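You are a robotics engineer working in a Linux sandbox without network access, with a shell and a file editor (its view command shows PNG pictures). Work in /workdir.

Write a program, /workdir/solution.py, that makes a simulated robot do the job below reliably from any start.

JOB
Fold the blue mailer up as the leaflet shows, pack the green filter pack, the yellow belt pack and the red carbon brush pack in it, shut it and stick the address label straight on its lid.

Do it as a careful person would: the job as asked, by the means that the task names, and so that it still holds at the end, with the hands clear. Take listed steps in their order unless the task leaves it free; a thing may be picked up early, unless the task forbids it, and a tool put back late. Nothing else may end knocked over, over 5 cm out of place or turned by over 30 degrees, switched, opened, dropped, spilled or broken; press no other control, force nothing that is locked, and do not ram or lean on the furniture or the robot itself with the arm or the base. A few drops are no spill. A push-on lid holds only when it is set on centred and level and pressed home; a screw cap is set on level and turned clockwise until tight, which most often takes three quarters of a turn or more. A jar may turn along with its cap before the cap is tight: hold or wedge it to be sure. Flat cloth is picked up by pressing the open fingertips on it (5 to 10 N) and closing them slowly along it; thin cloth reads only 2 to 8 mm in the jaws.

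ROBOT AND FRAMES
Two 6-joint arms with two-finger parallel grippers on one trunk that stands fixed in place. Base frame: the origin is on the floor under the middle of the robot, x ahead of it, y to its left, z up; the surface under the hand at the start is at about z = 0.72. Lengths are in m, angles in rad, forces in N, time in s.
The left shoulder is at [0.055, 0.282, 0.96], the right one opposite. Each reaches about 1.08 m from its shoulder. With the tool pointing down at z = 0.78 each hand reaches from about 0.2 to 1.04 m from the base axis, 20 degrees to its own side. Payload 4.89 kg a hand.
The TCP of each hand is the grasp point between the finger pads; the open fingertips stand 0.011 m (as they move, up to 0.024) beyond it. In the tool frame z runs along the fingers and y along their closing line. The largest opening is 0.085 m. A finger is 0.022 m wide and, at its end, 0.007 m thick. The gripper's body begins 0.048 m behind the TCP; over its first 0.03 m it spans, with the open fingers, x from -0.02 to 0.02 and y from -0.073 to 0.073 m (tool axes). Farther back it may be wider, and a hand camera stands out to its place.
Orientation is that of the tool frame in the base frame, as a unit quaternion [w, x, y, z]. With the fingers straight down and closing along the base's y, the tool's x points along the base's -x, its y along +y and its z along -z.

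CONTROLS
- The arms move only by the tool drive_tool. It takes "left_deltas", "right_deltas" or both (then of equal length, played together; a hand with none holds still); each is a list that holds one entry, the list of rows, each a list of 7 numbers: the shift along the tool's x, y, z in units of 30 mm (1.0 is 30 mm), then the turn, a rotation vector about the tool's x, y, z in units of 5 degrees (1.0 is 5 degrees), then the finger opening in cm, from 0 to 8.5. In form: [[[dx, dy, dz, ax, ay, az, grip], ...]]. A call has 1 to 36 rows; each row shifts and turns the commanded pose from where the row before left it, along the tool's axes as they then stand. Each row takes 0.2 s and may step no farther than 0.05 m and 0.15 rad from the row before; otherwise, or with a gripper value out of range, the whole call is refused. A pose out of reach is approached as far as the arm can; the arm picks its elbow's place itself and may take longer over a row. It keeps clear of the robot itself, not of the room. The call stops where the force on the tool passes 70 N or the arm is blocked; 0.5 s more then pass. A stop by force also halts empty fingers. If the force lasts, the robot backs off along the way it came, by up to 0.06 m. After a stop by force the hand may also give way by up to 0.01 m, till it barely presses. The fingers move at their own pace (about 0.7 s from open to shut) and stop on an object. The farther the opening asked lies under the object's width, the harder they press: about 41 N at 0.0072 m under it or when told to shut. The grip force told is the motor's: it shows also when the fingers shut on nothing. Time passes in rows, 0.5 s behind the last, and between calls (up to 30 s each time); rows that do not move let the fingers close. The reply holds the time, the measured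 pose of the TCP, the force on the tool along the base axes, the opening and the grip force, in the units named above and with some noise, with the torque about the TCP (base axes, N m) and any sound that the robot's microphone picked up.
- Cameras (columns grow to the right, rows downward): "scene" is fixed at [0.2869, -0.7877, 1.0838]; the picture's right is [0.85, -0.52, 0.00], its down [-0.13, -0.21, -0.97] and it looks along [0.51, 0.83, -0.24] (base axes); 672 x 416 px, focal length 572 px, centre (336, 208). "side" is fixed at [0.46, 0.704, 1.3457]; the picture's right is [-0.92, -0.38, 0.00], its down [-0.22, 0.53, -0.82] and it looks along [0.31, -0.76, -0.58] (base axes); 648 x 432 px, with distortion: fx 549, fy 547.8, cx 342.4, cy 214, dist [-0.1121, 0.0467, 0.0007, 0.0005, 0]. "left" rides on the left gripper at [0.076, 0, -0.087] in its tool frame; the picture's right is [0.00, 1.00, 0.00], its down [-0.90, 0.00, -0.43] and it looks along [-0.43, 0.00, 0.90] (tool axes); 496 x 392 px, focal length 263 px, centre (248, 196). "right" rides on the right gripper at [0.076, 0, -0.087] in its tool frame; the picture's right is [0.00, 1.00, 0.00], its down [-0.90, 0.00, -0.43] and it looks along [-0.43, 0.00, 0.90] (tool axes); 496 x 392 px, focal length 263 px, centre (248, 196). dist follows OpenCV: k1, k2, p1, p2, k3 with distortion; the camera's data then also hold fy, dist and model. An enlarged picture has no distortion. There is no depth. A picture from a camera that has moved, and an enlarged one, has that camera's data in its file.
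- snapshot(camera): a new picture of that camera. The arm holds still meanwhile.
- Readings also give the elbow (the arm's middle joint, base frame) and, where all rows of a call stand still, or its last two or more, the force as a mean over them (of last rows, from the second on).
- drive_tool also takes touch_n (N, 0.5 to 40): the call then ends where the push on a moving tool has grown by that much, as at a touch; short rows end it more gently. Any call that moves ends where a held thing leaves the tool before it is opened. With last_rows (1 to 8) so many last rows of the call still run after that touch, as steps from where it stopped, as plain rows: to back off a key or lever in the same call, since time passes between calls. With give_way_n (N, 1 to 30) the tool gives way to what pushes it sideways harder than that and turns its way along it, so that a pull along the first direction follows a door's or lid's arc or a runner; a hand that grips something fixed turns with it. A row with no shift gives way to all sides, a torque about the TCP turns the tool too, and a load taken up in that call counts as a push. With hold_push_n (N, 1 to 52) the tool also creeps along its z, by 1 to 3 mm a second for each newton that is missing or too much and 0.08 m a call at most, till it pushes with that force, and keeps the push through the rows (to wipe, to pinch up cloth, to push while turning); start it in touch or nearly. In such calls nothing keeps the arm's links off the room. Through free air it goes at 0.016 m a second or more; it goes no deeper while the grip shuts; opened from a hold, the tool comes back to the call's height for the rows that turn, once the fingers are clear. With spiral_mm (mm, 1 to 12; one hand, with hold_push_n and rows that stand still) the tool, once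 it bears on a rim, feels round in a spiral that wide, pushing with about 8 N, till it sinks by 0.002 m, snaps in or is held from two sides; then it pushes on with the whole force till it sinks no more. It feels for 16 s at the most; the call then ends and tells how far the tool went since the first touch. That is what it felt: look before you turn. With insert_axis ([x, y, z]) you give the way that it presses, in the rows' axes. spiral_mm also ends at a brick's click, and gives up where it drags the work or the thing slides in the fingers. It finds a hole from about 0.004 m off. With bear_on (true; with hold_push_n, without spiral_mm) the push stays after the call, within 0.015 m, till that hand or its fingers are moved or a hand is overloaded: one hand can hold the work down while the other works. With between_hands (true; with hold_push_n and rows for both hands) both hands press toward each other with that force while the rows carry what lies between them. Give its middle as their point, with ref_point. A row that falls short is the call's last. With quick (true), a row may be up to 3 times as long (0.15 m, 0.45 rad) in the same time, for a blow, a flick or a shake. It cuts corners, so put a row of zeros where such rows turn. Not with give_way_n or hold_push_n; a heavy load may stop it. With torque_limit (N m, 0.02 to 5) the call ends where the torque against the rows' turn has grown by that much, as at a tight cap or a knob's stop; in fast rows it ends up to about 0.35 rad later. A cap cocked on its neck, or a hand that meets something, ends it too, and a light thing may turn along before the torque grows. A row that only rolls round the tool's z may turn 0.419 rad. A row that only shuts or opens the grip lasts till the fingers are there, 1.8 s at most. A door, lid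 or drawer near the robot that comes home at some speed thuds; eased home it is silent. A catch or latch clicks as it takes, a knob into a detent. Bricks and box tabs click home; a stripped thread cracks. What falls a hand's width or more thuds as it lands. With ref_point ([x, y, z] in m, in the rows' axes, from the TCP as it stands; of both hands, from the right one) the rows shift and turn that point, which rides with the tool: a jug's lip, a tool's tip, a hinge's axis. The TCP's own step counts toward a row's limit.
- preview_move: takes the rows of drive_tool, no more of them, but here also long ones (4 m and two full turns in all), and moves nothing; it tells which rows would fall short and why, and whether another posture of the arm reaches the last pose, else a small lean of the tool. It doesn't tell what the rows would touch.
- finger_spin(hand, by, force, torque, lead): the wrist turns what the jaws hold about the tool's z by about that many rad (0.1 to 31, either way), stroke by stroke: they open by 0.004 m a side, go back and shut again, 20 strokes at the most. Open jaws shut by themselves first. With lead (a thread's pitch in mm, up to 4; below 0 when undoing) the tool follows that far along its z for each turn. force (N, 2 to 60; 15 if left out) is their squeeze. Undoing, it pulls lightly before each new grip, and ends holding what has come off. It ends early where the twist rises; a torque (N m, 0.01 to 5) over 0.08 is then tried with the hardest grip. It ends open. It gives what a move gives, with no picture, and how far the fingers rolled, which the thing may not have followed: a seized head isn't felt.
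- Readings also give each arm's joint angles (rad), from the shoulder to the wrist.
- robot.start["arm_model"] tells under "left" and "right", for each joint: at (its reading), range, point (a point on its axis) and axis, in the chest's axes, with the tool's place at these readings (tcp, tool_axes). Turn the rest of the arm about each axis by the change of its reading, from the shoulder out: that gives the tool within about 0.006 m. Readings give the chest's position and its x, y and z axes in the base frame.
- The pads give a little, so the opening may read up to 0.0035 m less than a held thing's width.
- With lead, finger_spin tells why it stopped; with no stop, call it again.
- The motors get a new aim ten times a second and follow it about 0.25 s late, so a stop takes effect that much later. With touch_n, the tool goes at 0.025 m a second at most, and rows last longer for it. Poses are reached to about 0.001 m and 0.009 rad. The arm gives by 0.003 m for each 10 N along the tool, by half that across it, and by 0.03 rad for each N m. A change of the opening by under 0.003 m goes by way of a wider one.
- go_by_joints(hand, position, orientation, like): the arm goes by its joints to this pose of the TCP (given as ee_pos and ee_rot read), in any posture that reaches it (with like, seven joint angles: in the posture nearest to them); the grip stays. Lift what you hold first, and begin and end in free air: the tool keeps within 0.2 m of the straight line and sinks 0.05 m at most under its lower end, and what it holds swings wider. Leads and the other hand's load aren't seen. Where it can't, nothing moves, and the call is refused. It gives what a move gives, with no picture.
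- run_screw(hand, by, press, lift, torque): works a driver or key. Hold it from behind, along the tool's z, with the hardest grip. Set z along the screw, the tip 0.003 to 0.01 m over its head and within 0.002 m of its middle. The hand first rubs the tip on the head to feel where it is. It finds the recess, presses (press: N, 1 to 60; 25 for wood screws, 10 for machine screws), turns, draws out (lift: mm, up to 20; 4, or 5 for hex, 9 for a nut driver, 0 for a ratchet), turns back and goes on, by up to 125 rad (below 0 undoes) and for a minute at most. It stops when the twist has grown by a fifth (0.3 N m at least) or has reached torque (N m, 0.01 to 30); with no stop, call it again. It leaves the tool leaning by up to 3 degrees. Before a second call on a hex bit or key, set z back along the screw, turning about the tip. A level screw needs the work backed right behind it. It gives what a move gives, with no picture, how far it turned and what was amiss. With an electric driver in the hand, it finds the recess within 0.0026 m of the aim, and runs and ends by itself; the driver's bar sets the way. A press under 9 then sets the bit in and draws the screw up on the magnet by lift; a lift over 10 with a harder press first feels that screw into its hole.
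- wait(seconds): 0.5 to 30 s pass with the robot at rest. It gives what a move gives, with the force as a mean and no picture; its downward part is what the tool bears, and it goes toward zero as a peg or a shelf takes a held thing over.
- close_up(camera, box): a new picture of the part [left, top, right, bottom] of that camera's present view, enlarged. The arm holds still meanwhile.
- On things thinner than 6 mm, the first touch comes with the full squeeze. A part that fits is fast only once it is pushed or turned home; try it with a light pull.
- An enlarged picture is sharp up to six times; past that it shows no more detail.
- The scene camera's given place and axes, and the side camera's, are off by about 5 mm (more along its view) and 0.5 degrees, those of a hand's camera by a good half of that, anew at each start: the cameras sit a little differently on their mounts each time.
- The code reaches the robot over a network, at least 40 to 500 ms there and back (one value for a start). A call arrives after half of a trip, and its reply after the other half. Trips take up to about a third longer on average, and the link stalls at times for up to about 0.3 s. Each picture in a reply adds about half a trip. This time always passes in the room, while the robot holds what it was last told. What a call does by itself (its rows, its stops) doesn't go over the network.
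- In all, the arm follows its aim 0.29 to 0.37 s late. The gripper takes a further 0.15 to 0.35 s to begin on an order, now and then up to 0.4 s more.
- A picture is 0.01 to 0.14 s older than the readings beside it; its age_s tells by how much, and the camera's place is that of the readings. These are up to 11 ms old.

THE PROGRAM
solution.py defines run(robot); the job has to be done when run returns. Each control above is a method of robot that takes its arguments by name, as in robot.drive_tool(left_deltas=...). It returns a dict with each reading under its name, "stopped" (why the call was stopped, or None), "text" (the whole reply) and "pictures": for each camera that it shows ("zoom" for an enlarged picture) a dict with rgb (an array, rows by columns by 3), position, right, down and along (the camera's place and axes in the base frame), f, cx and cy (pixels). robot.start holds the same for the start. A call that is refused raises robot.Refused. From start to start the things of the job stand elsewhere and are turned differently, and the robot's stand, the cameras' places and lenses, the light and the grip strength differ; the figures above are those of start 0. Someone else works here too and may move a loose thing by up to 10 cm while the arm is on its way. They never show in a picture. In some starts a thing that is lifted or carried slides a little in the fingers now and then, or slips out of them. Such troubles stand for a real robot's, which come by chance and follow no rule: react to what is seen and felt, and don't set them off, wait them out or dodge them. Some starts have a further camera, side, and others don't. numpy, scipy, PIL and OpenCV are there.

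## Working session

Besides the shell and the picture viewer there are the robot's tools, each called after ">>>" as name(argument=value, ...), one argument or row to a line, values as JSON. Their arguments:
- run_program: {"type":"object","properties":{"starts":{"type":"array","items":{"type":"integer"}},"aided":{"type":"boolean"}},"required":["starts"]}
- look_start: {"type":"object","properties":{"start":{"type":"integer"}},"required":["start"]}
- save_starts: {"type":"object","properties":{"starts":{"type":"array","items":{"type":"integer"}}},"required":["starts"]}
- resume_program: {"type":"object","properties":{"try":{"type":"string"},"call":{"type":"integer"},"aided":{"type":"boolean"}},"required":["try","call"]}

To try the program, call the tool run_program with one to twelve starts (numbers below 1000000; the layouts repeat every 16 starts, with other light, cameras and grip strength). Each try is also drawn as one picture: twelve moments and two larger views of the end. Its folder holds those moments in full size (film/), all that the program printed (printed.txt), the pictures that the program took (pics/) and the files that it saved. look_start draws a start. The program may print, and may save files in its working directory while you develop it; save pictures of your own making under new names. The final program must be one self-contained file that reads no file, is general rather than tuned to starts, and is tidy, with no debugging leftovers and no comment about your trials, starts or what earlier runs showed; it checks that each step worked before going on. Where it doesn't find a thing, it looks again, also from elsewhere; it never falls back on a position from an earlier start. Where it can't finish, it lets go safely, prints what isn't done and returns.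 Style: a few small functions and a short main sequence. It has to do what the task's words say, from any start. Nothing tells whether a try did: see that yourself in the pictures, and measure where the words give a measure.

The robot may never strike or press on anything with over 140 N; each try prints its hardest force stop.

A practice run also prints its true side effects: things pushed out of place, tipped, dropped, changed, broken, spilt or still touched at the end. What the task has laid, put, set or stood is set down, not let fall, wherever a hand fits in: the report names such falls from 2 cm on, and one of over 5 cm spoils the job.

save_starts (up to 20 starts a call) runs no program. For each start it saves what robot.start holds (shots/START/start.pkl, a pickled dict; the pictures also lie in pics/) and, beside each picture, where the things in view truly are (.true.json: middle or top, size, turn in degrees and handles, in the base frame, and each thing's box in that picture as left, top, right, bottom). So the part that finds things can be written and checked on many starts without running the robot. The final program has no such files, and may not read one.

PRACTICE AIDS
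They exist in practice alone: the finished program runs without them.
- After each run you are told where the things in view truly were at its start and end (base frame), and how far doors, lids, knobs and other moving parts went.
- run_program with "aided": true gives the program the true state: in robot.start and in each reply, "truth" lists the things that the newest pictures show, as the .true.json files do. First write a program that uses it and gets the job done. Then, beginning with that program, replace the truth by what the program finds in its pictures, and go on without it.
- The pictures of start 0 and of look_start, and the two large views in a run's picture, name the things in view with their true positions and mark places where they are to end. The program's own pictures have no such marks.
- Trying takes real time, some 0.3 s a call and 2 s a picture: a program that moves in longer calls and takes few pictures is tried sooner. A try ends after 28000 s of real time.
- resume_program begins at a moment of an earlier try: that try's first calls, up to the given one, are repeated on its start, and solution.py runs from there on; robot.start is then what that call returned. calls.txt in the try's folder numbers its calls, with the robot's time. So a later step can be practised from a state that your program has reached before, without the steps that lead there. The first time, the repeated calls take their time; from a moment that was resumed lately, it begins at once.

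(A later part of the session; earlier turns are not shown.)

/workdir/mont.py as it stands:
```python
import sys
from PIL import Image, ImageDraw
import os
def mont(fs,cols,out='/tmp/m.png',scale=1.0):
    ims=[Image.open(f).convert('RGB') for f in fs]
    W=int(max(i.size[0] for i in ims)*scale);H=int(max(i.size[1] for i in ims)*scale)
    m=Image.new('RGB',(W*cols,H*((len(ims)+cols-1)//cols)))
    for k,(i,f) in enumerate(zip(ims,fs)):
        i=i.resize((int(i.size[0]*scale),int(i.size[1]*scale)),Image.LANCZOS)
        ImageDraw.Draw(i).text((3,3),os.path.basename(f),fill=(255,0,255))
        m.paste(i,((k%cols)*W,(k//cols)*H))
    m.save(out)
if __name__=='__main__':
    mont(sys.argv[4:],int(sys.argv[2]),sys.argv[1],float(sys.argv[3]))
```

```bash
cd /workdir && ls && cat dev.py && cat base.py
```

```text
__pycache__
base.py
dev.py
geo.py
kin.py
last.sh
lay.py
mont.py
ortho0.png
paths.py
pics
proto.py
runs
sheet.sh
shots
solution.py
start0
steps.py
summ.py
t_ear.py
tail.sh
top.py
exec(open('/workdir/base.py').read())
import time, glob
T0=time.time()
HANDS=('left','right')
def S(a): return np.sin(np.radians(a))
def C(a): return np.cos(np.radians(a))
def tipl(g):  # fingertip beyond TCP at opening g (cm)
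    return np.interp(g,[0,2,4,6,8.5],[0.0238,0.0238,0.0224,0.019,0.0107])
def tool(az,tilt,roll=0):
    """fingers down, wrist leaning `tilt` deg toward azimuth az; roll = turn about vertical before leaning (0: closes along v, camera to the front; 90: closes along u, camera to the right)"""
    ax=rz(az)@np.array([0,1.,0])
    return Rot.from_rotvec(ax*np.radians(tilt)).as_matrix()@rz(roll)@DOWN
def lean(lu,lv,roll=0):
    """wrist leaning lu deg toward +u, then lv deg toward +v"""
    return rx(-lv)@ry(lu)@rz(roll)@DOWN
def pad(Rm,g,edge,side):
    return np.array(edge,float)-Rm[:,1]*side*g*5
class Dev:
    KEEP=('st','T','g','cmd','O','R','cam0','mem')
    def __init__(s,robot,src=None):
        s.r=robot; s.hist={}; s.mem={}
        if src:
            h=pickle.load(open(glob.glob(f'/workdir/runs/{src[0]:03d}*/state.pkl')[0],'rb'))
            s.__dict__.update(pickle.loads(h[src[1]])); s.n=src[1]; s.hist={k:v for k,v in h.items() if k<=s.n}; return
        s.n=0; s.st=robot.start; s.T={}; s.g={h:8.5 for h in HANDS}
        s.cmd={h:s.meas(h) for h in HANDS}
        s.cam0={k:{**{a:b for a,b in c.items() if a!='rgb'},'shape':c['rgb'].shape[:2]} for k,c in robot.start['pictures'].items()}
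        s.upd(robot.start); s.fit()
    def save(s):
        s.hist[s.n]=pickle.dumps({k:getattr(s,k) for k in s.KEEP})
        pickle.dump(s.hist,open('state.pkl','wb'))
    def call(s,name,**k):
        s.upd(getattr(s.r,name)(**k)); s.n+=1; s.save()
    def upd(s,st):
        if 't' in st: s.st={k:v for k,v in st.items() if k not in('pictures','truth','arm_model')}
        s.pics=st['pictures']
        for t in st.get('truth') or []: s.T[t['name']]=t; t['t']=s.st['t']
    def meas(s,h): return np.array(s.st[h+'_ee_pos']),qmat(s.st[h+'_ee_rot'])
    def W(s,p): return s.O+s.R@(np.array(p,float)/1000)
    def M(s,p): return s.R.T@(np.array(p)-s.O)*1000
    def tip(s,h):
        p,R=s.meas(h); return s.M(p+R[:,2]*tipl(s.st[h+'_finger_gap']*100))
    def aim(s,h):
        p,R=s.cmd[h]; return s.M(p+R[:,2]*tipl(s.g[h])),s.R.T@R,s.g[h]
    def F(s,h): return s.R.T@np.array(s.st[h+'_ft_force'])
    def rows(s,h,wps,step,turn):
        p,R=s.cmd[h]; g=s.g[h]; out=[]
        for w in wps:
            tip,Rm=w[0],w[1]; g=w[2] if len(w)>2 and w[2] is not None else g
            R2=s.R@Rm; p2=s.W(tip)-R2[:,2]*tipl(g)
            out+=rows_to(p,R,p2,R2,g,w[3] if len(w)>3 else step,turn); p,R=p2,R2
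        return out,(p,R),g
    def move(s,step=0.04,turn=0.13,pad=0,tag='skip',kw={},again=True,**hands):
        rows={};end={}
        for h,w in hands.items():
            if isinstance(w,tuple): w=[w]
            rows[h],end[h],s.g[h]=s.rows(h,w,step,turn)
        n=max(len(r) for r in rows.values())+pad
        for h in rows: rows[h]+=[[0,0,0,0,0,0,s.g[h]]]*(n-len(rows[h]))
        for i in range(0,n,36):
            s.call('drive_tool',**{h+'_deltas':[r[i:i+36]] for h,r in rows.items()},**kw)
            if s.st['stopped']: break
        if s.st['stopped'] and 'left the tool' in s.st['text'] and again:
            if 'row 1 ' not in s.st['stopped']: log('   (held thing left)',s.st['stopped'][:40])
            for h in rows: s.cmd[h]=s.meas(h)
            rest={}
            for h,w in hands.items():
                w=[w] if isinstance(w,tuple) else w
                k=int(s.st['stopped'].split('row ')[1].split()[0].strip(':,'))+i
                rest[h]=w[min(len(w)-1,int((k-1)*len(w)/max(1,n-pad))):]
            return s.move(step,turn,pad,tag,kw,False,**rest)
        for h in rows: s.cmd[h]=s.meas(h) if s.st['stopped'] else end[h]
        if s.st['stopped'] and 'passed its limit' in s.st['stopped']:
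            for h in HANDS: s.cmd[h]=s.meas(h)
            s.save(); s.show(tag); raise RuntimeError('force')
        s.save(); s.show(tag,list(rows))
        if 'out of reach' in s.st['text']:
            log(s.st['text'][-600:])
            if max(np.linalg.norm(s.cmd[h][0]-s.meas(h)[0]) for h in rows)>0.03: raise RuntimeError('reach')
    def show(s,tag,hs=HANDS):
        extra=[l for l in s.st['text'].split('\n') if not l.startswith(('t:','left_','right_','chest','left joints','right joints','stops so far'))]
        if tag=='skip' and not extra: return
        log(f"#{s.n} t={s.st['t']} {tag}",*[f"{h[0].upper()} tip{np.round(s.tip(h),1)} F{np.round(s.F(h),1)} g{s.st[h+'_finger_gap']*1000:.1f}" for h in hs],*[e[:90] for e in extra])
    def wait(s,t):
        while t>0: s.call('wait',seconds=min(t,30)); t-=30
    def zoom(s,p=(40,0,30),half=0.13,cam='scene'):
        c=s.cam0[cam]
        P=s.W(p); u,v=project(c,P); k=half*c['f']/np.linalg.norm(P-c['position']); H,Wd=c['shape']
        b=[max(0,int(u-k*1.5)),max(0,int(v-k)),min(Wd,int(u+k*1.5)),min(H,int(v+k))]
        s.call('close_up',camera=cam,box=b)
    def snap(s,cam): s.call('snapshot',camera=cam)
    def look(s,tag='',p=(20,0,50),half=0.16,refit=True,cams=('scene','side')):
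        for c in cams: s.zoom(p,half,c) if c in('scene','side') else s.snap(c)
        m=s.T['blue mailer']; o=[]
        for n,t in s.T.items():
            if 'now' in t and s.st['t']-t['t']<0.01 and abs(t['now'])>2.5: o.append(''.join(w[0] for w in n.split()[2:]).upper().replace('LW','Wg' if 'wing' in n else 'LW')+f"={t['now']:.0f}")
        for k in ('back','front'):
            e=[t for n,t in s.T.items() if k+' ear' in n and s.st['t']-t['t']<0.01 and abs(t['now'])<3]
            if e and not any(x.startswith(k[0].upper()+'W') for x in o):
                c=s.M(e[0]['centre']); o.append(f"({k[0]}w~{np.degrees(np.arctan2(c[2]-1.5,c[0]*(1 if k=='back' else -1)-53.7)):.0f})")
        log(f'   #{s.n} ANG',tag,' '.join(sorted(o)),'| base',np.round(s.M(m['centre'])),m['yaw'],m['tilt'],f'real {time.time()-T0:.0f}')
        if refit: s.fit(); s.save()
    def fit(s):
        m=s.T['blue mailer']; A=[(0,0)];B=[m['centre'][:2]]; ys=[m['yaw']+90]
        for n,t in s.T.items():
            if s.st['t']-t['t']>0.01: continue
            k=n[12:]; sg=1 if 'left' in k else -1
            if 'outer wall' in k:
                A.append((0,sg*.0985));B.append(t['pivot'][:2]); ys.append(np.degrees(np.arctan2(sg*t['axis'][1],sg*t['axis'][0])))
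        s.R=rz(np.mean(ys)); s.O=np.r_[np.mean(np.array(B)-np.array(A)@s.R[:2,:2].T,0),0.72]
    def now(s,n): return s.T['blue mailer '+n]['now']
    def hold(s,h,uv,R,g,F=30,z=60):
        z0=3+11*abs(R[2,0])+(g*5+6)*abs(R[2,1])
        s.move(**{h:[((*uv,z0+z),R,g),((*uv,z0+6),R,g),((*uv,z0-F/2.1),R,g,0.003)]},pad=1,tag='hold')
    def rise(s,h,dz,**k):
        t,R,g=s.aim(h); s.move(**{h:(t+[0,0,dz],R)},**k)
import numpy as np, cv2, json, pickle, os, sys
from scipy.spatial.transform import Rotation as Rot, Slerp
np.set_printoptions(precision=4, suppress=True, linewidth=160)
def qmat(q): return Rot.from_quat([q[1],q[2],q[3],q[0]]).as_matrix()
def matq(R):
    x,y,z,w=Rot.from_matrix(R).as_quat(); return [w,x,y,z]
def rz(d): return Rot.from_euler('z',d,degrees=True).as_matrix()
def ry(d): return Rot.from_euler('y',d,degrees=True).as_matrix()
def rx(d): return Rot.from_euler('x',d,degrees=True).as_matrix()
DOWN=np.diag([-1.,1.,-1.])
def rows_to(p,R,p2,R2,g,step=0.04,turn=0.13):
    rv=Rot.from_matrix(R.T@R2).as_rotvec()
    n=int(max(1,np.ceil(np.linalg.norm(p2-p)/step),np.ceil(np.linalg.norm(rv)/turn)))
    rows=[];Rc=R
    for i in range(n):
        d=Rc.T@(p2-p)/n
        rows.append([*(d/0.03),*(np.degrees(rv/n)/5),g])
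        Rc=Rc@Rot.from_rotvec(rv/n).as_matrix()
    return [[float(x) for x in r] for r in rows]
LOG=open('log.txt','w')
def log(*a):
    print(*a,file=LOG); LOG.flush()
def project(cam,P):
    d=np.asarray(P,float)-np.asarray(cam['position'])
    z=d@np.asarray(cam['along'])
    return np.stack([cam['cx']+cam['f']*(d@np.asarray(cam['right']))/z, cam['cy']+cam['f']*(d@np.asarray(cam['down']))/z],-1)
```

```bash
cd /workdir && cat geo.py && cat paths.py && cat steps.py && cat solution.py
```

```text
import numpy as np, cv2
from scipy.spatial.transform import Rotation as Rot
np.set_printoptions(precision=1,suppress=True,linewidth=170)
def S(a): return np.sin(np.radians(a))
def C(a): return np.cos(np.radians(a))
def rx(d): return np.array([[1,0,0],[0,C(d),-S(d)],[0,S(d),C(d)]])
def ry(d): return np.array([[C(d),0,S(d)],[0,1,0],[-S(d),0,C(d)]])
def rz(d): return np.array([[C(d),-S(d),0],[S(d),C(d),0],[0,0,1]])
DOWN=np.diag([-1.,1.,-1.]); Z=np.array([0,0,1.])
def lean(lu,lv,roll=0): return rx(-lv)@ry(lu)@rz(roll)@DOWN
def span(a,b,st): return np.linspace(a,b,int(np.ceil(abs(b-a)/st))+1)
def rect(u0,u1,v0,v1): return [(u0,v0),(u1,v0),(u1,v1),(u0,v1)]
EAR=[(57.3,95.7),(57.3,141),(61,144.7),(99,144.7),(113.5,120),(114.7,95.7)]
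WING=[(120,87.5),(126,105),(137,120),(163,142.5),(194.5,142.5),(214,87.5)]
TUCK=[(221.5,-83),(261,-83),(274,-78),(279,-65),(279,65),(274,78),(261,83),(221.5,83)]
PANELS={'base':(None,0,0,rect(-53.7,53.7,-98.5,98.5)),'front':('base',0,-53.7,rect(-116.7,-53.7,-95.7,95.7)),'back':('base',0,53.7,rect(53.7,117.5,-95.7,95.7)),
 'lid':('back',0,117.5,rect(117.5,221.5,-87.5,87.5)),'tuck':('lid',0,221.5,TUCK)}
for s,n in((1,'L'),(-1,'R')):
    m=lambda P,su=1:[(su*u,s*v) for u,v in P]
    PANELS.update({n+'fe':('front',1,s*95.7,m(EAR,-1)),n+'be':('back',1,s*95.7,m(EAR)),n+'wing':('lid',1,s*87.5,m(WING)),
     n+'out':('base',1,s*98.5,m(rect(-55.3,55.3,98.5,162.2))),n+'top':(n+'out',1,s*162.2,m(rect(-51,51,162.2,168.8))),n+'in':(n+'top',1,s*168.8,m(rect(-48.3,48.3,168.8,230.5)))})
def frames(A):
    F={}
    for n,(par,ax,at,_) in PANELS.items():
        if par is None: F[n]=(np.eye(3),np.array([0,0,1.5])); continue
        a=A.get(n,0)*np.sign(at); R=ry(-a) if ax==0 else rx(a); p=np.eye(3)[ax]*at
        F[n]=(F[par][0]@R,F[par][0]@(p-R@p)+F[par][1])
    return F
def place(A,n,u,v,t=0):
    R,o=frames(A)[n]; return R@np.array([u,v,t],float)+o
def _samples(P,st=5):
    P=np.array(P,float); E=np.vstack([a+np.linspace(0,1,int(np.linalg.norm(b-a)/2.5)+1,endpoint=False)[:,None]*(b-a) for a,b in zip(P,np.roll(P,-1,0))])
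    G=np.array([(u,v) for u in np.arange(P[:,0].min(),P[:,0].max(),st) for v in np.arange(P[:,1].min(),P[:,1].max(),st) if cv2.pointPolygonTest(P.astype('f4'),(u,v),False)>0])
    X=np.vstack([E,G]); return np.c_[X,np.zeros(len(X))]
SAMP={n:_samples(p[3]) for n,p in PANELS.items()}
def cloud(A,names=None):
    F=frames(A); return {n:SAMP[n]@F[n][0].T+F[n][1] for n in (names or PANELS)}
def tipl(g): return np.interp(g,[0,20,40,60,85],[23.8,23.8,22.4,19,10.7])
def _box(x,y,h,x0,x1,y0,y1,h0,h1):
    d=np.stack([np.maximum(x0-x,x-x1),np.maximum(y0-y,y-y1),np.maximum(h0-h,h-h1)])
    return np.sqrt((np.maximum(d,0)**2).sum(0))+np.minimum(d.max(0),0)
def sdf(P,tip,R,g=0):
    """distances of points to (fingers, rest of the hand); g in mm"""
    Q=(P-tip)@R; x,y,h=Q[:,0],np.abs(Q[:,1]),-Q[:,2]; H=h+23.8-tipl(g); k=g/2
    fin=np.minimum(_box(x,y,h,-11,11,k,k+6.5,0,38),_box(x,y,h,-11,11,k,k+12,7,40))
    out=np.interp(h,[38,45,80,105,118],[12+k,33+.42*g,62+.13*g,55,38])
    link=_box(x,(y-out)*0.8,h,-19.5,19.5,-999,0,40,110); link=np.maximum(link,np.minimum(k-y,72-H)) if g>0 else link
    body=_box(0*x,np.hypot(x,y),H,-1,1,-99,38,112,215)*1.0; r=np.hypot(x,y)
    body=np.hypot(np.maximum(r-np.where(H>166,42,38),0),np.maximum(np.maximum(112-H,H-315),0))+np.minimum(np.maximum(r-38,112-H),0)*(H<315)
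    rest=np.minimum.reduce([link,body,_box(x,y,H,62,100,-20,20,100,140),_box(x,y,H,30,80,-12,12,125,148),_box(x,y,H,-55,-31,-18,18,101,142)])
    return fin,rest
def hull(tip,R,g=0):
    k=g/2; dh=23.8-tipl(g)
    P=[(x,s*y,h) for s in(1,-1) for x,y,h in[(a*11,k+6.5,0) for a in(1,-1)]+[(a*11,k+12,7) for a in(1,-1)]+[(a*19.5,33+.42*g,45) for a in(1,-1)]+[(a*19.5,62+.13*g,80) for a in(1,-1)]
       +[(100,20,100-dh),(100,20,140-dh),(62,20,100-dh),(-55,18,101-dh),(-55,18,142-dh)]]+[(42*C(a),42*S(a),h-dh) for a in range(0,360,30) for h in(112,215,310)]
    return tip+(np.array(P,float)*[1,1,-1])@R.T
def clear(A,tip,R,g=0,touch=(),extra=None,cl=None):
    """least clearance (mm), with what; fingers may touch the panels in `touch`"""
    best=(99,'')
    for n,P in (cl or cloud(A)).items():
        f,r=sdf(P,tip,R,g); best=min(best,(r.min()-1.5,n))
        if n not in touch: best=min(best,(f.min()-1.5,n+'/f'))
    return min(best,(hull(tip,R,g)[8 if g<0 else 0:,2][[4,5,6,7,8,9,10,11,12]+list(range(17,62))].min(),'table'))
CORNERS=np.array([(x,y*s,-z) for x in(-11,11) for s in(-1,1) for y,z in((6.5,0),(12,7))],float)
def poke(p,n,R,along=None):
    P=CORNERS@R.T; k=P@n; c=(np.exp(k)@P)/np.exp(k).sum()
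    return p-n*k.max()-(0 if along is None else along*(c@along))
def children(n):
    out=[n]
    for k,p in PANELS.items():
        if p[0] in out: out.append(k)
    return out
def dense(path,st=4):
    out=[]
    for (p,R,g),(q,Q,k) in zip(path,path[1:]):
        rv=Rot.from_matrix(R.T@Q).as_rotvec(); n=int(max(1,np.linalg.norm(np.array(q)-p)/st,np.linalg.norm(rv)/0.05))
        out+=[(np.array(p)+(np.array(q)-p)*t,R@Rot.from_rotvec(rv*t).as_matrix(),g+(k-g)*t) for t in np.linspace(0,1,n,endpoint=False)]
    return out+[path[-1]]
def sim(path,A,hinges=(),touch=(),every=4,ignore=(),lim={},rest=None):
    """quasi-static: fingers push the first hinge that is under its limit"""
    A=dict(A); rep=[]; worst=(99,''); env=0
    for i,(p,R,g) in enumerate(dense(path)):
        dist=lambda:min(sdf(P,p,R,g)[0].min() for P in cloud(A,touch).values())-1.5
        if touch:
            k=0
            while dist()<0 and k<40:
                h=[x for x in hinges if A.get(x,0)<lim.get(x,180)]
                if not h: break
                A[h[0]]=A.get(h[0],0)+0.5; k+=1
            gap=dist()
        else: gap=0
        c=clear(A,p,R,g,(*touch,*ignore)); worst=min(worst,c); H=hull(p,R,g); low=H[H[:,2]<90]
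        if len(low): env=max(env,np.abs(low[:,1]).max())
        if i%every==0: rep.append('/'.join(f'{A.get(h,0):.0f}' for h in hinges)+(f'~{gap:.0f}' if abs(gap)>1.2 else '')+f':{c[0]:.0f}{c[1] if c[0]<12 else ""}')
    print(*rep,'\n  => worst',f'{worst[0]:.1f}',worst[1],'end',{h:A.get(h,0) for h in hinges},f'envelope {env:.0f}'); return A
from geo import *
I=np.interp; V=lambda *a:np.array(a,float)
def front_pose(a,v=-50):
    R=lean(I(a,[45,100],[-45,0]),np.sign(v)*8); up=-R[:,2]; n=V(S(a),0,C(a)); e=V(-C(a),0,S(a)); H=V(-53.7,v,1.5)-1.5*n
    if a<45: return (H+63*e-18*up+11*R[:,0],R,0)
    return (H+(45 if a<90 else 45/S(a))*e+11*R[:,0],R,0)
def back_pose(a,r=181,v=71):
    R=lean(I(a,[10,70],[-5,10]),I(a,[100,130],[50,45])); n=V(-S(a),0,C(a)); e=V(C(a),0,S(a))
    p=poke(V(53.7,v,1.5)+r*e-1.5*n,n,R,e)
    return (p-n*I(a,[0,90],[16,0]),R,0)
def ear_pose(su,sv,a):
    m=V(-su,0,0); Y=V(0,sv,0); e=Y*C(a)+m*S(a); n=m*C(a)-Y*S(a)
    if su>0:
        A=[-15,5,25,45,105,125,145,162]; R=lean(I(a,A,[10,-3,-13,-20,-20,-25,-30,-33]),sv*I(a,A,[54,50,50,45,45,35,26,24])); r,z=I(a,[-15,25],[36,39]),19
    else: R=lean(I(a,[0,90],[-10,0]),sv*8); r,z=32,36
    p=poke(V(su*53.7,sv*95.7,z)+e*r-n*1.5,n,R,e); p[2]=z
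    return (p,R,0)
def side_pose(sv,a):
    R=lean(I(a,[20,75],[-45,-8]),sv*I(a,[15,50,100],[0,15,5]))
    r=I(a,[15,40,65,100],[112,120,118,110]); off=I(a,[20,100],[10,8])
    return (V(I(a,[50,95],[-39,-8]),sv*(98.5+r*C(a)+off*S(a)),1.5+r*S(a)-off*C(a)),R,0)
def roll_pose(sv,b):
    R=lean(-8,sv*I(b,[110,150],[5,0])); g=I(b,[110,165],[0,50])
    return (V(-6,sv*(93+47*C(b)+2*S(b)),65.2+47*S(b)-2*C(b))+sv*R[:,1]*(g/2+6.5),R,g)
def straddle(sv,g,z=32): return (V(-6,sv*(101.5-g/2),z),lean(-8,0),g)
def pinch_pose(sv,z=33,v=50): return (V(-53.7,sv*v,z),lean(0,sv*15,-sv*90),0)
def wing_pose(sv,a):
    e=V(-S(a),sv*C(a),0); n=V(-C(a),-sv*S(a),0)
    R=lean(I(a,[-15,30,150],[10,-10,-28]),sv*I(a,[90,150],[50,30]))
    p=poke(V(I(a,[-20,0,30,70,130],[66,58,48,55,69]),sv*87.5,117)+e*42-n*1.5,n,R,e); p[2]=117
    return (p,R,0)
HINGE=V(53.7,0,65.3)
def corner(E): return HINGE+104*V(-C(E),0,S(E))
def tuck_pose(T,sv=-1,E=94):
    """pinch on the tuck, turned by T from upright; beyond 65 the upper fingertip pushes on"""
    lam=min(T,65); R=lean(-lam,0,-sv*90); g=I(T,[65,85],[0,40]); c=corner(E)+V(0,sv*30,0)
    return (c+I(T,[65,100],[28,36])*V(-S(T),0,C(T))+V(C(lam),0,-S(lam))*0-V(-C(lam),0,-S(lam))*(-g/2),R,g)
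def lid_pose(E,T,sv=-1,sa=33,sb=36):
    """fingertips on lid and tuck either side of their corner"""
    c=corner(E)+V(0,sv*-15,0); A=c+sa*V(C(E),0,-S(E))+1.5*V(S(E),0,C(E)); t=T-E
    B=c+sb*V(-C(t),0,-S(t))+1.5*V(-S(t),0,C(t)); d=A-B
    return ((A+B)/2,lean(-np.degrees(np.arctan2(d[2],d[0])),0,-sv*90),np.linalg.norm(d))
if __name__=='__main__':
    A={'front':88,'back':86}
    for s_ in 'LR': A.update({s_+k:90 for k in('fe','be','out','top','in')})
    print('wing'); sim([wing_pose(1,a) for a in span(-20,150,9)],A,['Lwing'],['Lwing'],every=2)
    A.update(Lwing=85,Rwing=85)
    print('tuck'); sim([tuck_pose(T) for T in span(70,125,5)],{**A,'tuck':60},['tuck'],['tuck'],every=2)
    for E,T in((80,50),(60,55),(50,70),(40,100),(33,118),(26,116)):
        w=lid_pose(E,T); print(E,T,w[0],round(w[2]),round(np.degrees(np.arcsin(-w[1][0,2]))),clear({**A,'back':90,'lid':90-E,'tuck':max(T,70)},*w,('lid','tuck')))
from paths import front_pose,back_pose,ear_pose,side_pose,roll_pose,straddle,pinch_pose,wing_pose,tuck_pose,lid_pose,corner,V,I,span,Z
HAND={1:'left',-1:'right'}; SC=dict(refit=False,cams=('scene',))
def cm(w): return (w[0],w[1],w[2]/10,*w[3:])
def go(d,h,ws,**k): d.move(**{h:[cm(w) for w in ws]},**k)
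def off(w,*x,g=None): return (w[0]+V(*x),w[1],w[2] if g is None else g)
def turned(w,c,M,dz=0): return (V(*c)+M@(w[0]-V(*c))+Z*dz,M@w[1],w[2])
def now(d,h): t,R,g=d.aim(h); return (t,R,g*10)
def drag(d,du):
    R=lean(0,0); d.move(left=[((10,20,60),R,8),((10,20,8),R,8)])
    d.move(left=((10,20,8),R,8),pad=5,kw=dict(hold_push_n=10),tag='push')
    d.move(left=((10+du,20,8),R),step=0.006,pad=1,kw=dict(hold_push_n=10),tag='drag'); d.cmd['left']=d.meas('left'); d.rise('left',30)
def press_down(d,h,w):
    rep=[]; dz=4
    for k in range(4):
        go(d,h,[(*off(w,0,0,-dz),0.003)],pad=2); e=d.tip(h)[2]-w[0][2]; rep.append(f'{dz:.0f}:{e:.1f}{np.round(d.F(h),1)}')
        if e<0.8: break
        dz+=min(e*1.3,6)
    go(d,h,[off(w,0,0,-dz)],pad=7); log('   press',*rep)
def front(d):
    d.hold('left',(64,25),lean(0,35,-90),6.5,F=25,z=25)
    w=front_pose(-5); top=(V(-9,-50,47),lean(0,-8),0)
    go(d,'right',[off(w,-35,0,120),off(w,-35,0,0),w]+[front_pose(a) for a in span(-5,130,7)]+[(*top,0.006)],pad=1,tag='front')
    press_down(d,'right',off(top,3,0,-11.5)); d.look(p=(-20,0,30),half=0.11,**SC)
    go(d,'right',[(*top,0.006)]+[front_pose(x) for x in span(130,95,10)]+[(*off(front_pose(95),-25,0,0),0.008),off(front_pose(95),-25,0,50)]); d.rise('left',130)
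def pinch(d,sv):
    w=pinch_pose(sv); go(d,HAND[sv],[off(w,0,sv*15,60,g=45),off(w,0,0,0,g=45),off(w,0,0,0,g=20),off(w,0,0,0,g=20),off(w,0,0,0,g=10),w,w],pad=3,tag='pinch'); return w
def unpinch(d,sv):
    w=pinch_pose(sv); go(d,HAND[sv],[off(w,0,0,0,g=35)]*4+[off(w,0,sv*18,70,g=35)])
def back(d):
    w=back_pose(16,v=64); go(d,'left',[(V(100,150,130),w[1],0),off(w,0,70,90)])
    p=pinch(d,-1); T=lambda a:turned(p,(0,-165,0),rx(a))
    go(d,'right',[T(a) for a in span(0,17,3)],pad=1,tag='tilt'); d.look(p=(80,0,40),half=0.2,**SC)
    go(d,'left',[off(w,0,50,0),(*w,0.012)],pad=1)
    go(d,'right',[T(a) for a in span(17,0,3)]); unpinch(d,-1); d.look(p=(80,0,40),half=0.2,**SC)
    d.hold('right',(-8,-20),lean(-13,0),8,F=25,z=85)
    go(d,'left',[back_pose(a,v=I(a,[16,50],[64,71])) for a in span(16,98,6)],pad=4,tag='arc')
    go(d,'left',[back_pose(a) for a in span(98,36,10)]); d.look(p=(60,0,70),half=0.2,**SC)
    d.rise('right',100); d.move(right=((0,-215,100),lean(0,0,90),6.5)); d.hold('right',(0,-215),lean(0,0,90),6.5,F=25,z=25)
    over=[back_pose(a) for a in span(70,132,6)]+[back_pose(133,r,I(r,[76,165],[30,71])) for r in span(181,76,18)]
    go(d,'left',[back_pose(a) for a in span(36,70,8)]+over,pad=1,tag='over')
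    press_down(d,'left',back_pose(152,60,30)); d.look(p=(20,0,50),half=0.14,**SC)
    go(d,'left',over[::-1]+[off(over[0],0,60,20),off(over[0],-100,130,20)])
    d.rise('right',110); d.look(p=(0,0,60),half=0.2)
def ears(d,sv):
    h=HAND[sv]; E=lambda a:ear_pose(1,sv,a); L=dict(p=(0,sv*80,45),half=0.1,**SC)
    go(d,h,[off(E(-28),0,sv*60,50),off(E(-28),0,sv*30,5)]+[E(a) for a in span(-28,170,9)],pad=8,tag='back ear')
    go(d,h,[E(a) for a in span(170,70,14)]+[off(E(70),-25,sv*40,60)]); d.look(**L)
    E=lambda a:ear_pose(-1,sv,a)
    go(d,h,[off(E(-35),0,0,50)]+[E(a) for a in span(-35,170,10)],pad=8,tag='front ear')
    go(d,h,[E(a) for a in span(170,75,14)]+[off(E(75),0,0,60)]); d.look(**L)
def nudge(d,sv):
    R=lean(0,sv*10); go(d,HAND[sv],[(V(0,sv*190,240),R,0),(V(150,sv*170,260),R,0),(V(150,sv*60,260),R,0),(V(150,sv*60,200),R,0),(V(48,sv*60,208),R,0,0.012),(V(48,sv*60,208),R,0),(V(85,sv*60,208),R,0,0.012),(V(85,sv*60,260),R,0),(V(0,sv*190,260),R,0)])
    d.look(p=(0,sv*60,60),half=0.13,**SC)
def side(d,sv):
    h=HAND[sv]; o=HAND[-sv]; p=pinch_pose(-sv); T=lambda a:turned(p,(0,-sv*98.5,0),rx(sv*a)); w=side_pose(sv,12); L=dict(p=(0,sv*110,50),half=0.12,**SC)
    go(d,h,[off(w,-55,0,80)]); go(d,o,[T(a) for a in span(0,9.5,2)],pad=2,tag='tilt')
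    go(d,h,[off(w,-45,0,0),(*w,0.01)],pad=1); d.look(**L)
    go(d,o,[T(a) for a in span(9.5,0,2)],tag='level')
    go(d,h,[side_pose(sv,a) for a in span(12,100,5)]+[roll_pose(sv,b) for b in span(110,180,5)],pad=2,tag='roll'); d.look(**L)
def lock(d,sv):
    h=HAND[sv]; L=dict(p=(0,sv*90,45),half=0.08,**SC)
    go(d,h,[(*straddle(sv,50),0.007)]+[straddle(sv,g) for g in (45,40,35,30,25,21,17,13,8) for _ in (0,1)],pad=3,tag='pinch')
    top=(V(-6,sv*93.5,74),lean(-8,0),0)
    go(d,h,[straddle(sv,g) for g in (14,14,14,20,25)]+[straddle(sv,25,80)]+[off(top,0,0,6)]*3+[top,(*off(top,0,0,-18),0.003)],pad=2,tag='seat')
    go(d,h,[off(top,0,0,0),off(top,-10,sv*40,60)]); d.look(**L)
PACKS={'green filter pack':(50,-1),'red carbon brush pack':(36,1),'yellow belt pack':(42,0)}
def pack(d,name):
    w,sv=PACKS[name]; t=d.T[name]; p=d.M(t['centre']); psi=(t['yaw']-np.degrees(np.arctan2(d.R[1,0],d.R[0,0]))+90)%180-90
    R0=lean(-10,0); g=(V(p[0],p[1],6.5),rz(psi)@R0,w+28); h='left'
    go(d,h,[off(now(d,h),0,0,0),(V(-20,190,130),g[1],w+28),off(g,0,0,100),off(g,0,0,25),(*g,0.012)]+[off(g,0,0,0,g=w-9)]*2,pad=3,tag='grip')
    q=(V(4,sv*18 if sv else 7,9.5),R0,w-9)
    go(d,h,[off(g,0,0,95,g=w-9),(V(-5,190,105),R0,w-9),off(q,-9,0,95),off(q,0,0,12)],pad=1,tag='carry')
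    go(d,h,[(*off(q,0,0,-4),0.003)],kw=dict(touch_n=4),tag='set')
    q=now(d,h); go(d,h,[off(q,0,0,0,g=w+5)]*4+[off(q,0,0,30,g=w+5)],tag='free')
    if sv:
        a=(V(4,sv*(18-w/2-20),8),R0,0); b=(V(4,sv*(80-w-12),8),R0,0)
        go(d,h,[off(a,0,0,28),off(a,0,0,28),off(a,0,0,28),a,(*b,0.008),b,off(b,0,-sv*8,0),off(a,0,0,30)],tag='shove')
    go(d,h,[(V(-15,0,120),R0,80)]); d.look(p=(0,0,30),half=0.12,refit=False,cams=('left',))
    log('     pack at',np.round(d.M(d.T[name]['centre']),1),d.T[name]['yaw'])
def wing(d,sv,top=150):
    h=HAND[sv]; E=lambda a:wing_pose(sv,a)
    go(d,h,[off(E(-22),-60,sv*90,30),off(E(-22),0,sv*50,15)]+[E(a) for a in span(-22,top,9)],pad=8,tag='wing'); d.look(p=(40,0,110),half=0.13,**SC)
    go(d,h,[E(a) for a in span(top,65,14)]+[off(E(65),-40,sv*50,40)]); d.look(p=(40,0,110),half=0.13,**SC)
def tuck(d,sv=-1):
    h=HAND[sv]; w=tuck_pose(0); L=dict(p=(30,0,150),half=0.14,**SC)
    go(d,h,[(V(-20,sv*170,260),w[1],60),off(w,6,0,60,g=60),off(w,6,0,0,g=60)]+[off(w,0,0,0,g=g) for g in(40,25,15,8,0,0)],pad=2,tag='tuck grip'); d.look(**L)
    go(d,h,[tuck_pose(T) for T in span(0,65,6)],pad=1,tag='turn'); d.look(**L)
    go(d,h,[tuck_pose(T) for T in span(65,125,4)],pad=6,tag='push'); d.look(**L)
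    w=tuck_pose(125); go(d,h,[(*off(w,-15,0,25),0.008),(*off(w,-60,0,45),0.01),off(w,-70,0,90)]); d.look(**L)
def lid(d,sv=-1):
    h=HAND[sv]; o=HAND[-sv]; L=dict(p=(0,0,90),half=0.13,**SC)
    R=lean(0,-sv*35,sv*90); w=(V(0,-sv*104,66.7+6.3),R,60)
    go(d,o,[off(w,0,-sv*30,50),off(w,0,0,6),(*off(w,0,0,-8),0.003)],pad=1,tag='hold wall')
    s=lid_pose(60,50); first=(corner(98)+V(-32,sv*-15,-12),lean(10,0,-sv*90),85)
    go(d,h,[off(first,0,0,90),first]+[(corner(E)+V(-32,sv*-15,-12),first[1],85) for E in span(98,68,5)]+[s],pad=1,tag='lid 60'); d.look(**L)
    P=lambda t:lid_pose(I(t,[0,.4,.8,1],[60,45,35,26]),I(t,[0,.8,1],[50,118,116]))
    go(d,h,[P(t) for t in span(0,.6,.05)],pad=1,tag='tuck'); d.look(**L)
    go(d,h,[P(t) for t in span(.6,1,.04)],pad=1,tag='tuck in'); d.look(**L)
    def Q(E):
        R=lean(-I(E,[5,26],[0,25]),0,-sv*90); g=I(E,[18,26],[60,48]); x=V(*(R[:,1]*np.sign(R[0,1])))
        return (corner(E)+V(0,sv*-15,0)+30*V(C(E),0,-S(E))+1.5*V(S(E),0,C(E))-x*g/2,R,g)
    go(d,h,[Q(E) for E in span(24,-5,2.5)],pad=8,tag='shut'); d.look(**L)
    go(d,h,[(*off(Q(0),0,0,15),0.004),off(Q(0),0,sv*60,100)]); go(d,o,[off(w,0,-sv*30,70)]); d.look(**L); d.wait(5); d.look(**L)
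import sys; sys.path.insert(0,'/workdir')
exec(open('/workdir/dev.py').read()); exec(open('/workdir/steps.py').read())
def run(robot):
    d=Dev(robot,(32,99))
    go(d,'right',[(V(-30,-120,120),lean(0,-15,45),45)]); unpinch(d,1); go(d,'left',[(V(-60,200,120),lean(-20,0),0)])
    pinch(d,-1); side(d,1); lock(d,1); unpinch(d,-1); go(d,'right',[(V(-60,-230,160),lean(0,-15,90),45)]); d.look()
    for n in PACKS: pack(d,n)
```

```bash
cd /workdir && cat tail.sh && tail -50 runs/033_start0/log.txt | cut -c1-200 && ls runs | tail -5 && ls runs/033_start0
```

```text
# tail.sh n cols scale : log of the last run and a sheet of its last n pictures
R=$(ls -d /workdir/runs/* | tail -1); echo $R; cut -c1-200 $R/log.txt; python3 /workdir/mont.py /tmp/m.png ${2:-4} ${3:-0.5} $(ls $R/pics/*.png | tail -$1)
#103 t=225.6 pinch R tip[-52.9 -48.2  32.7] F[ 0.5 -0.6  1.3] g2.8
#105 t=229.4 tilt R tip[-53.9 -54.   40.6] F[-0.1  0.4  2.2] g2.8
   #107 ANG  BW=84 FW=90 RBE=89 RFE=90 RIW=91 ROW=90 RWT=88 | base [-1. -1. 18.] -93.0 10 real 67
#108 t=234.0 level R tip[-52.8 -47.8  33.2] F[0.9 0.1 1. ] g3.1
#109 t=241.9 roll L tip[-4.2 80.2 65.7] F[ 0.7 -0.2  2.5] g50.3
   #110 ANG  FW=90 LBE=89 LFE=90 LIW=10 LOW=89 LWT=84 RFE=90 RIW=91 ROW=90 RWT=88 | base [-0.  1.  1.] -93.0 0 real 91
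   (held thing left) stopped in row 20 (left hand): the held 
#112 t=248.8 pinch L tip[-6.5 96.8 31.6] F[1.5 0.5 1.7] g12.0
#113 t=253.3 seat L tip[-6.3 92.3 66.8] F[-4.1 -1.6 22.4] g0.0
   #115 ANG  BW=84 FW=90 LIW=56 LWT=50 RBE=89 RFE=90 RIW=91 ROW=90 RWT=88 | base [-0.  3.  3.] -93.0 1 real 121
   #119 ANG  FW=90 LBE=86 LFE=86 LIW=56 LOW=51 LWT=50 | base [-0.  3.  1.] -93.0 0 real 127
#120 t=263.1 grip L tip[ 94.7 307.9  18.4] F[ 1.8 -5.4 20.5] g42.7
#121 t=267.2 carry L tip[  3.2 -18.1  18.6] F[ 0.3 -0.5 -0.7] g41.1
#122 t=269.1 set L tip[  3.6 -18.3   4.9] F[1.1 0.5 2.2] g41.1
#123 t=271.0 free L tip[  4.9 -17.7  33.9] F[0.2 0.1 1.1] g54.9
#124 t=274.7 shove L tip[ 3.4 25.7 36.3] F[ 0.1  0.3 -0.6] g0.1
   #126 ANG  BW=84 FW=90 LFE=86 LIW=56 RFE=90 RIW=91 ROW=90 RWT=88 | base [ 0. -1.  1.] -93.0 0 real 144
     pack at [101.9 298.8   9. ] -179.0
#127 t=281.8 grip L tip[253.1 199.2   7.8] F[-0.5 -0.8  2.6] g36.0
#128 t=286.3 carry L tip[ 3.5 17.  21.2] F[-0.3 -0.6 -1. ] g36.0
#129 t=288.1 set L tip[ 3.6 17.  11. ] F[-0.1  0.1  1.3] g36.0 stopped in row 6 (left hand): the force on the tool changed by as much as was asked; the c
#130 t=289.8 free L tip[ 3.2 17.3 41.7] F[ 0.2  0.2 -0.4] g40.8
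#131 t=293.5 shove L tip[  2.9 -21.3  39.3] F[0.4 0.  0.7] g0.0
   #133 ANG  BW=84 FW=90 LFE=86 LIW=56 RFE=90 RIW=91 RWT=88 | base [ 0. -1.  1.] -93.0 0 real 166
     pack at [ 1.9 61.4 12. ] -2.0
#134 t=301.1 grip L tip[275.1 319.5   8.6] F[ 0.2 -1.2  1.6] g41.3
#135 t=305.8 carry L tip[ 3.4  8.4 22.2] F[ 0.7  1.1 -0.1] g41.3
#136 t=307.7 set L tip[ 4.   7.3 11.8] F[ 0.  -0.3 -0.5] g41.3 stopped in row 6 (left hand): the force on the tool changed by as much as was asked; the c
#137 t=309.4 free L tip[ 5.   7.  41.2] F[-0.2 -0.   0.4] g47.0
   #139 ANG  BW=84 FW=90 LFE=86 LIW=56 RIW=91 RWT=88 | base [ 0. -1.  1.] -93.0 0 real 187
     pack at [ 4.6  7.4 11. ] -3.0
029_start0
030_start0
031_start0
032_start0
033_start0
calls.txt
film.png
log.txt
printed.txt
solution.py
state.pkl
```

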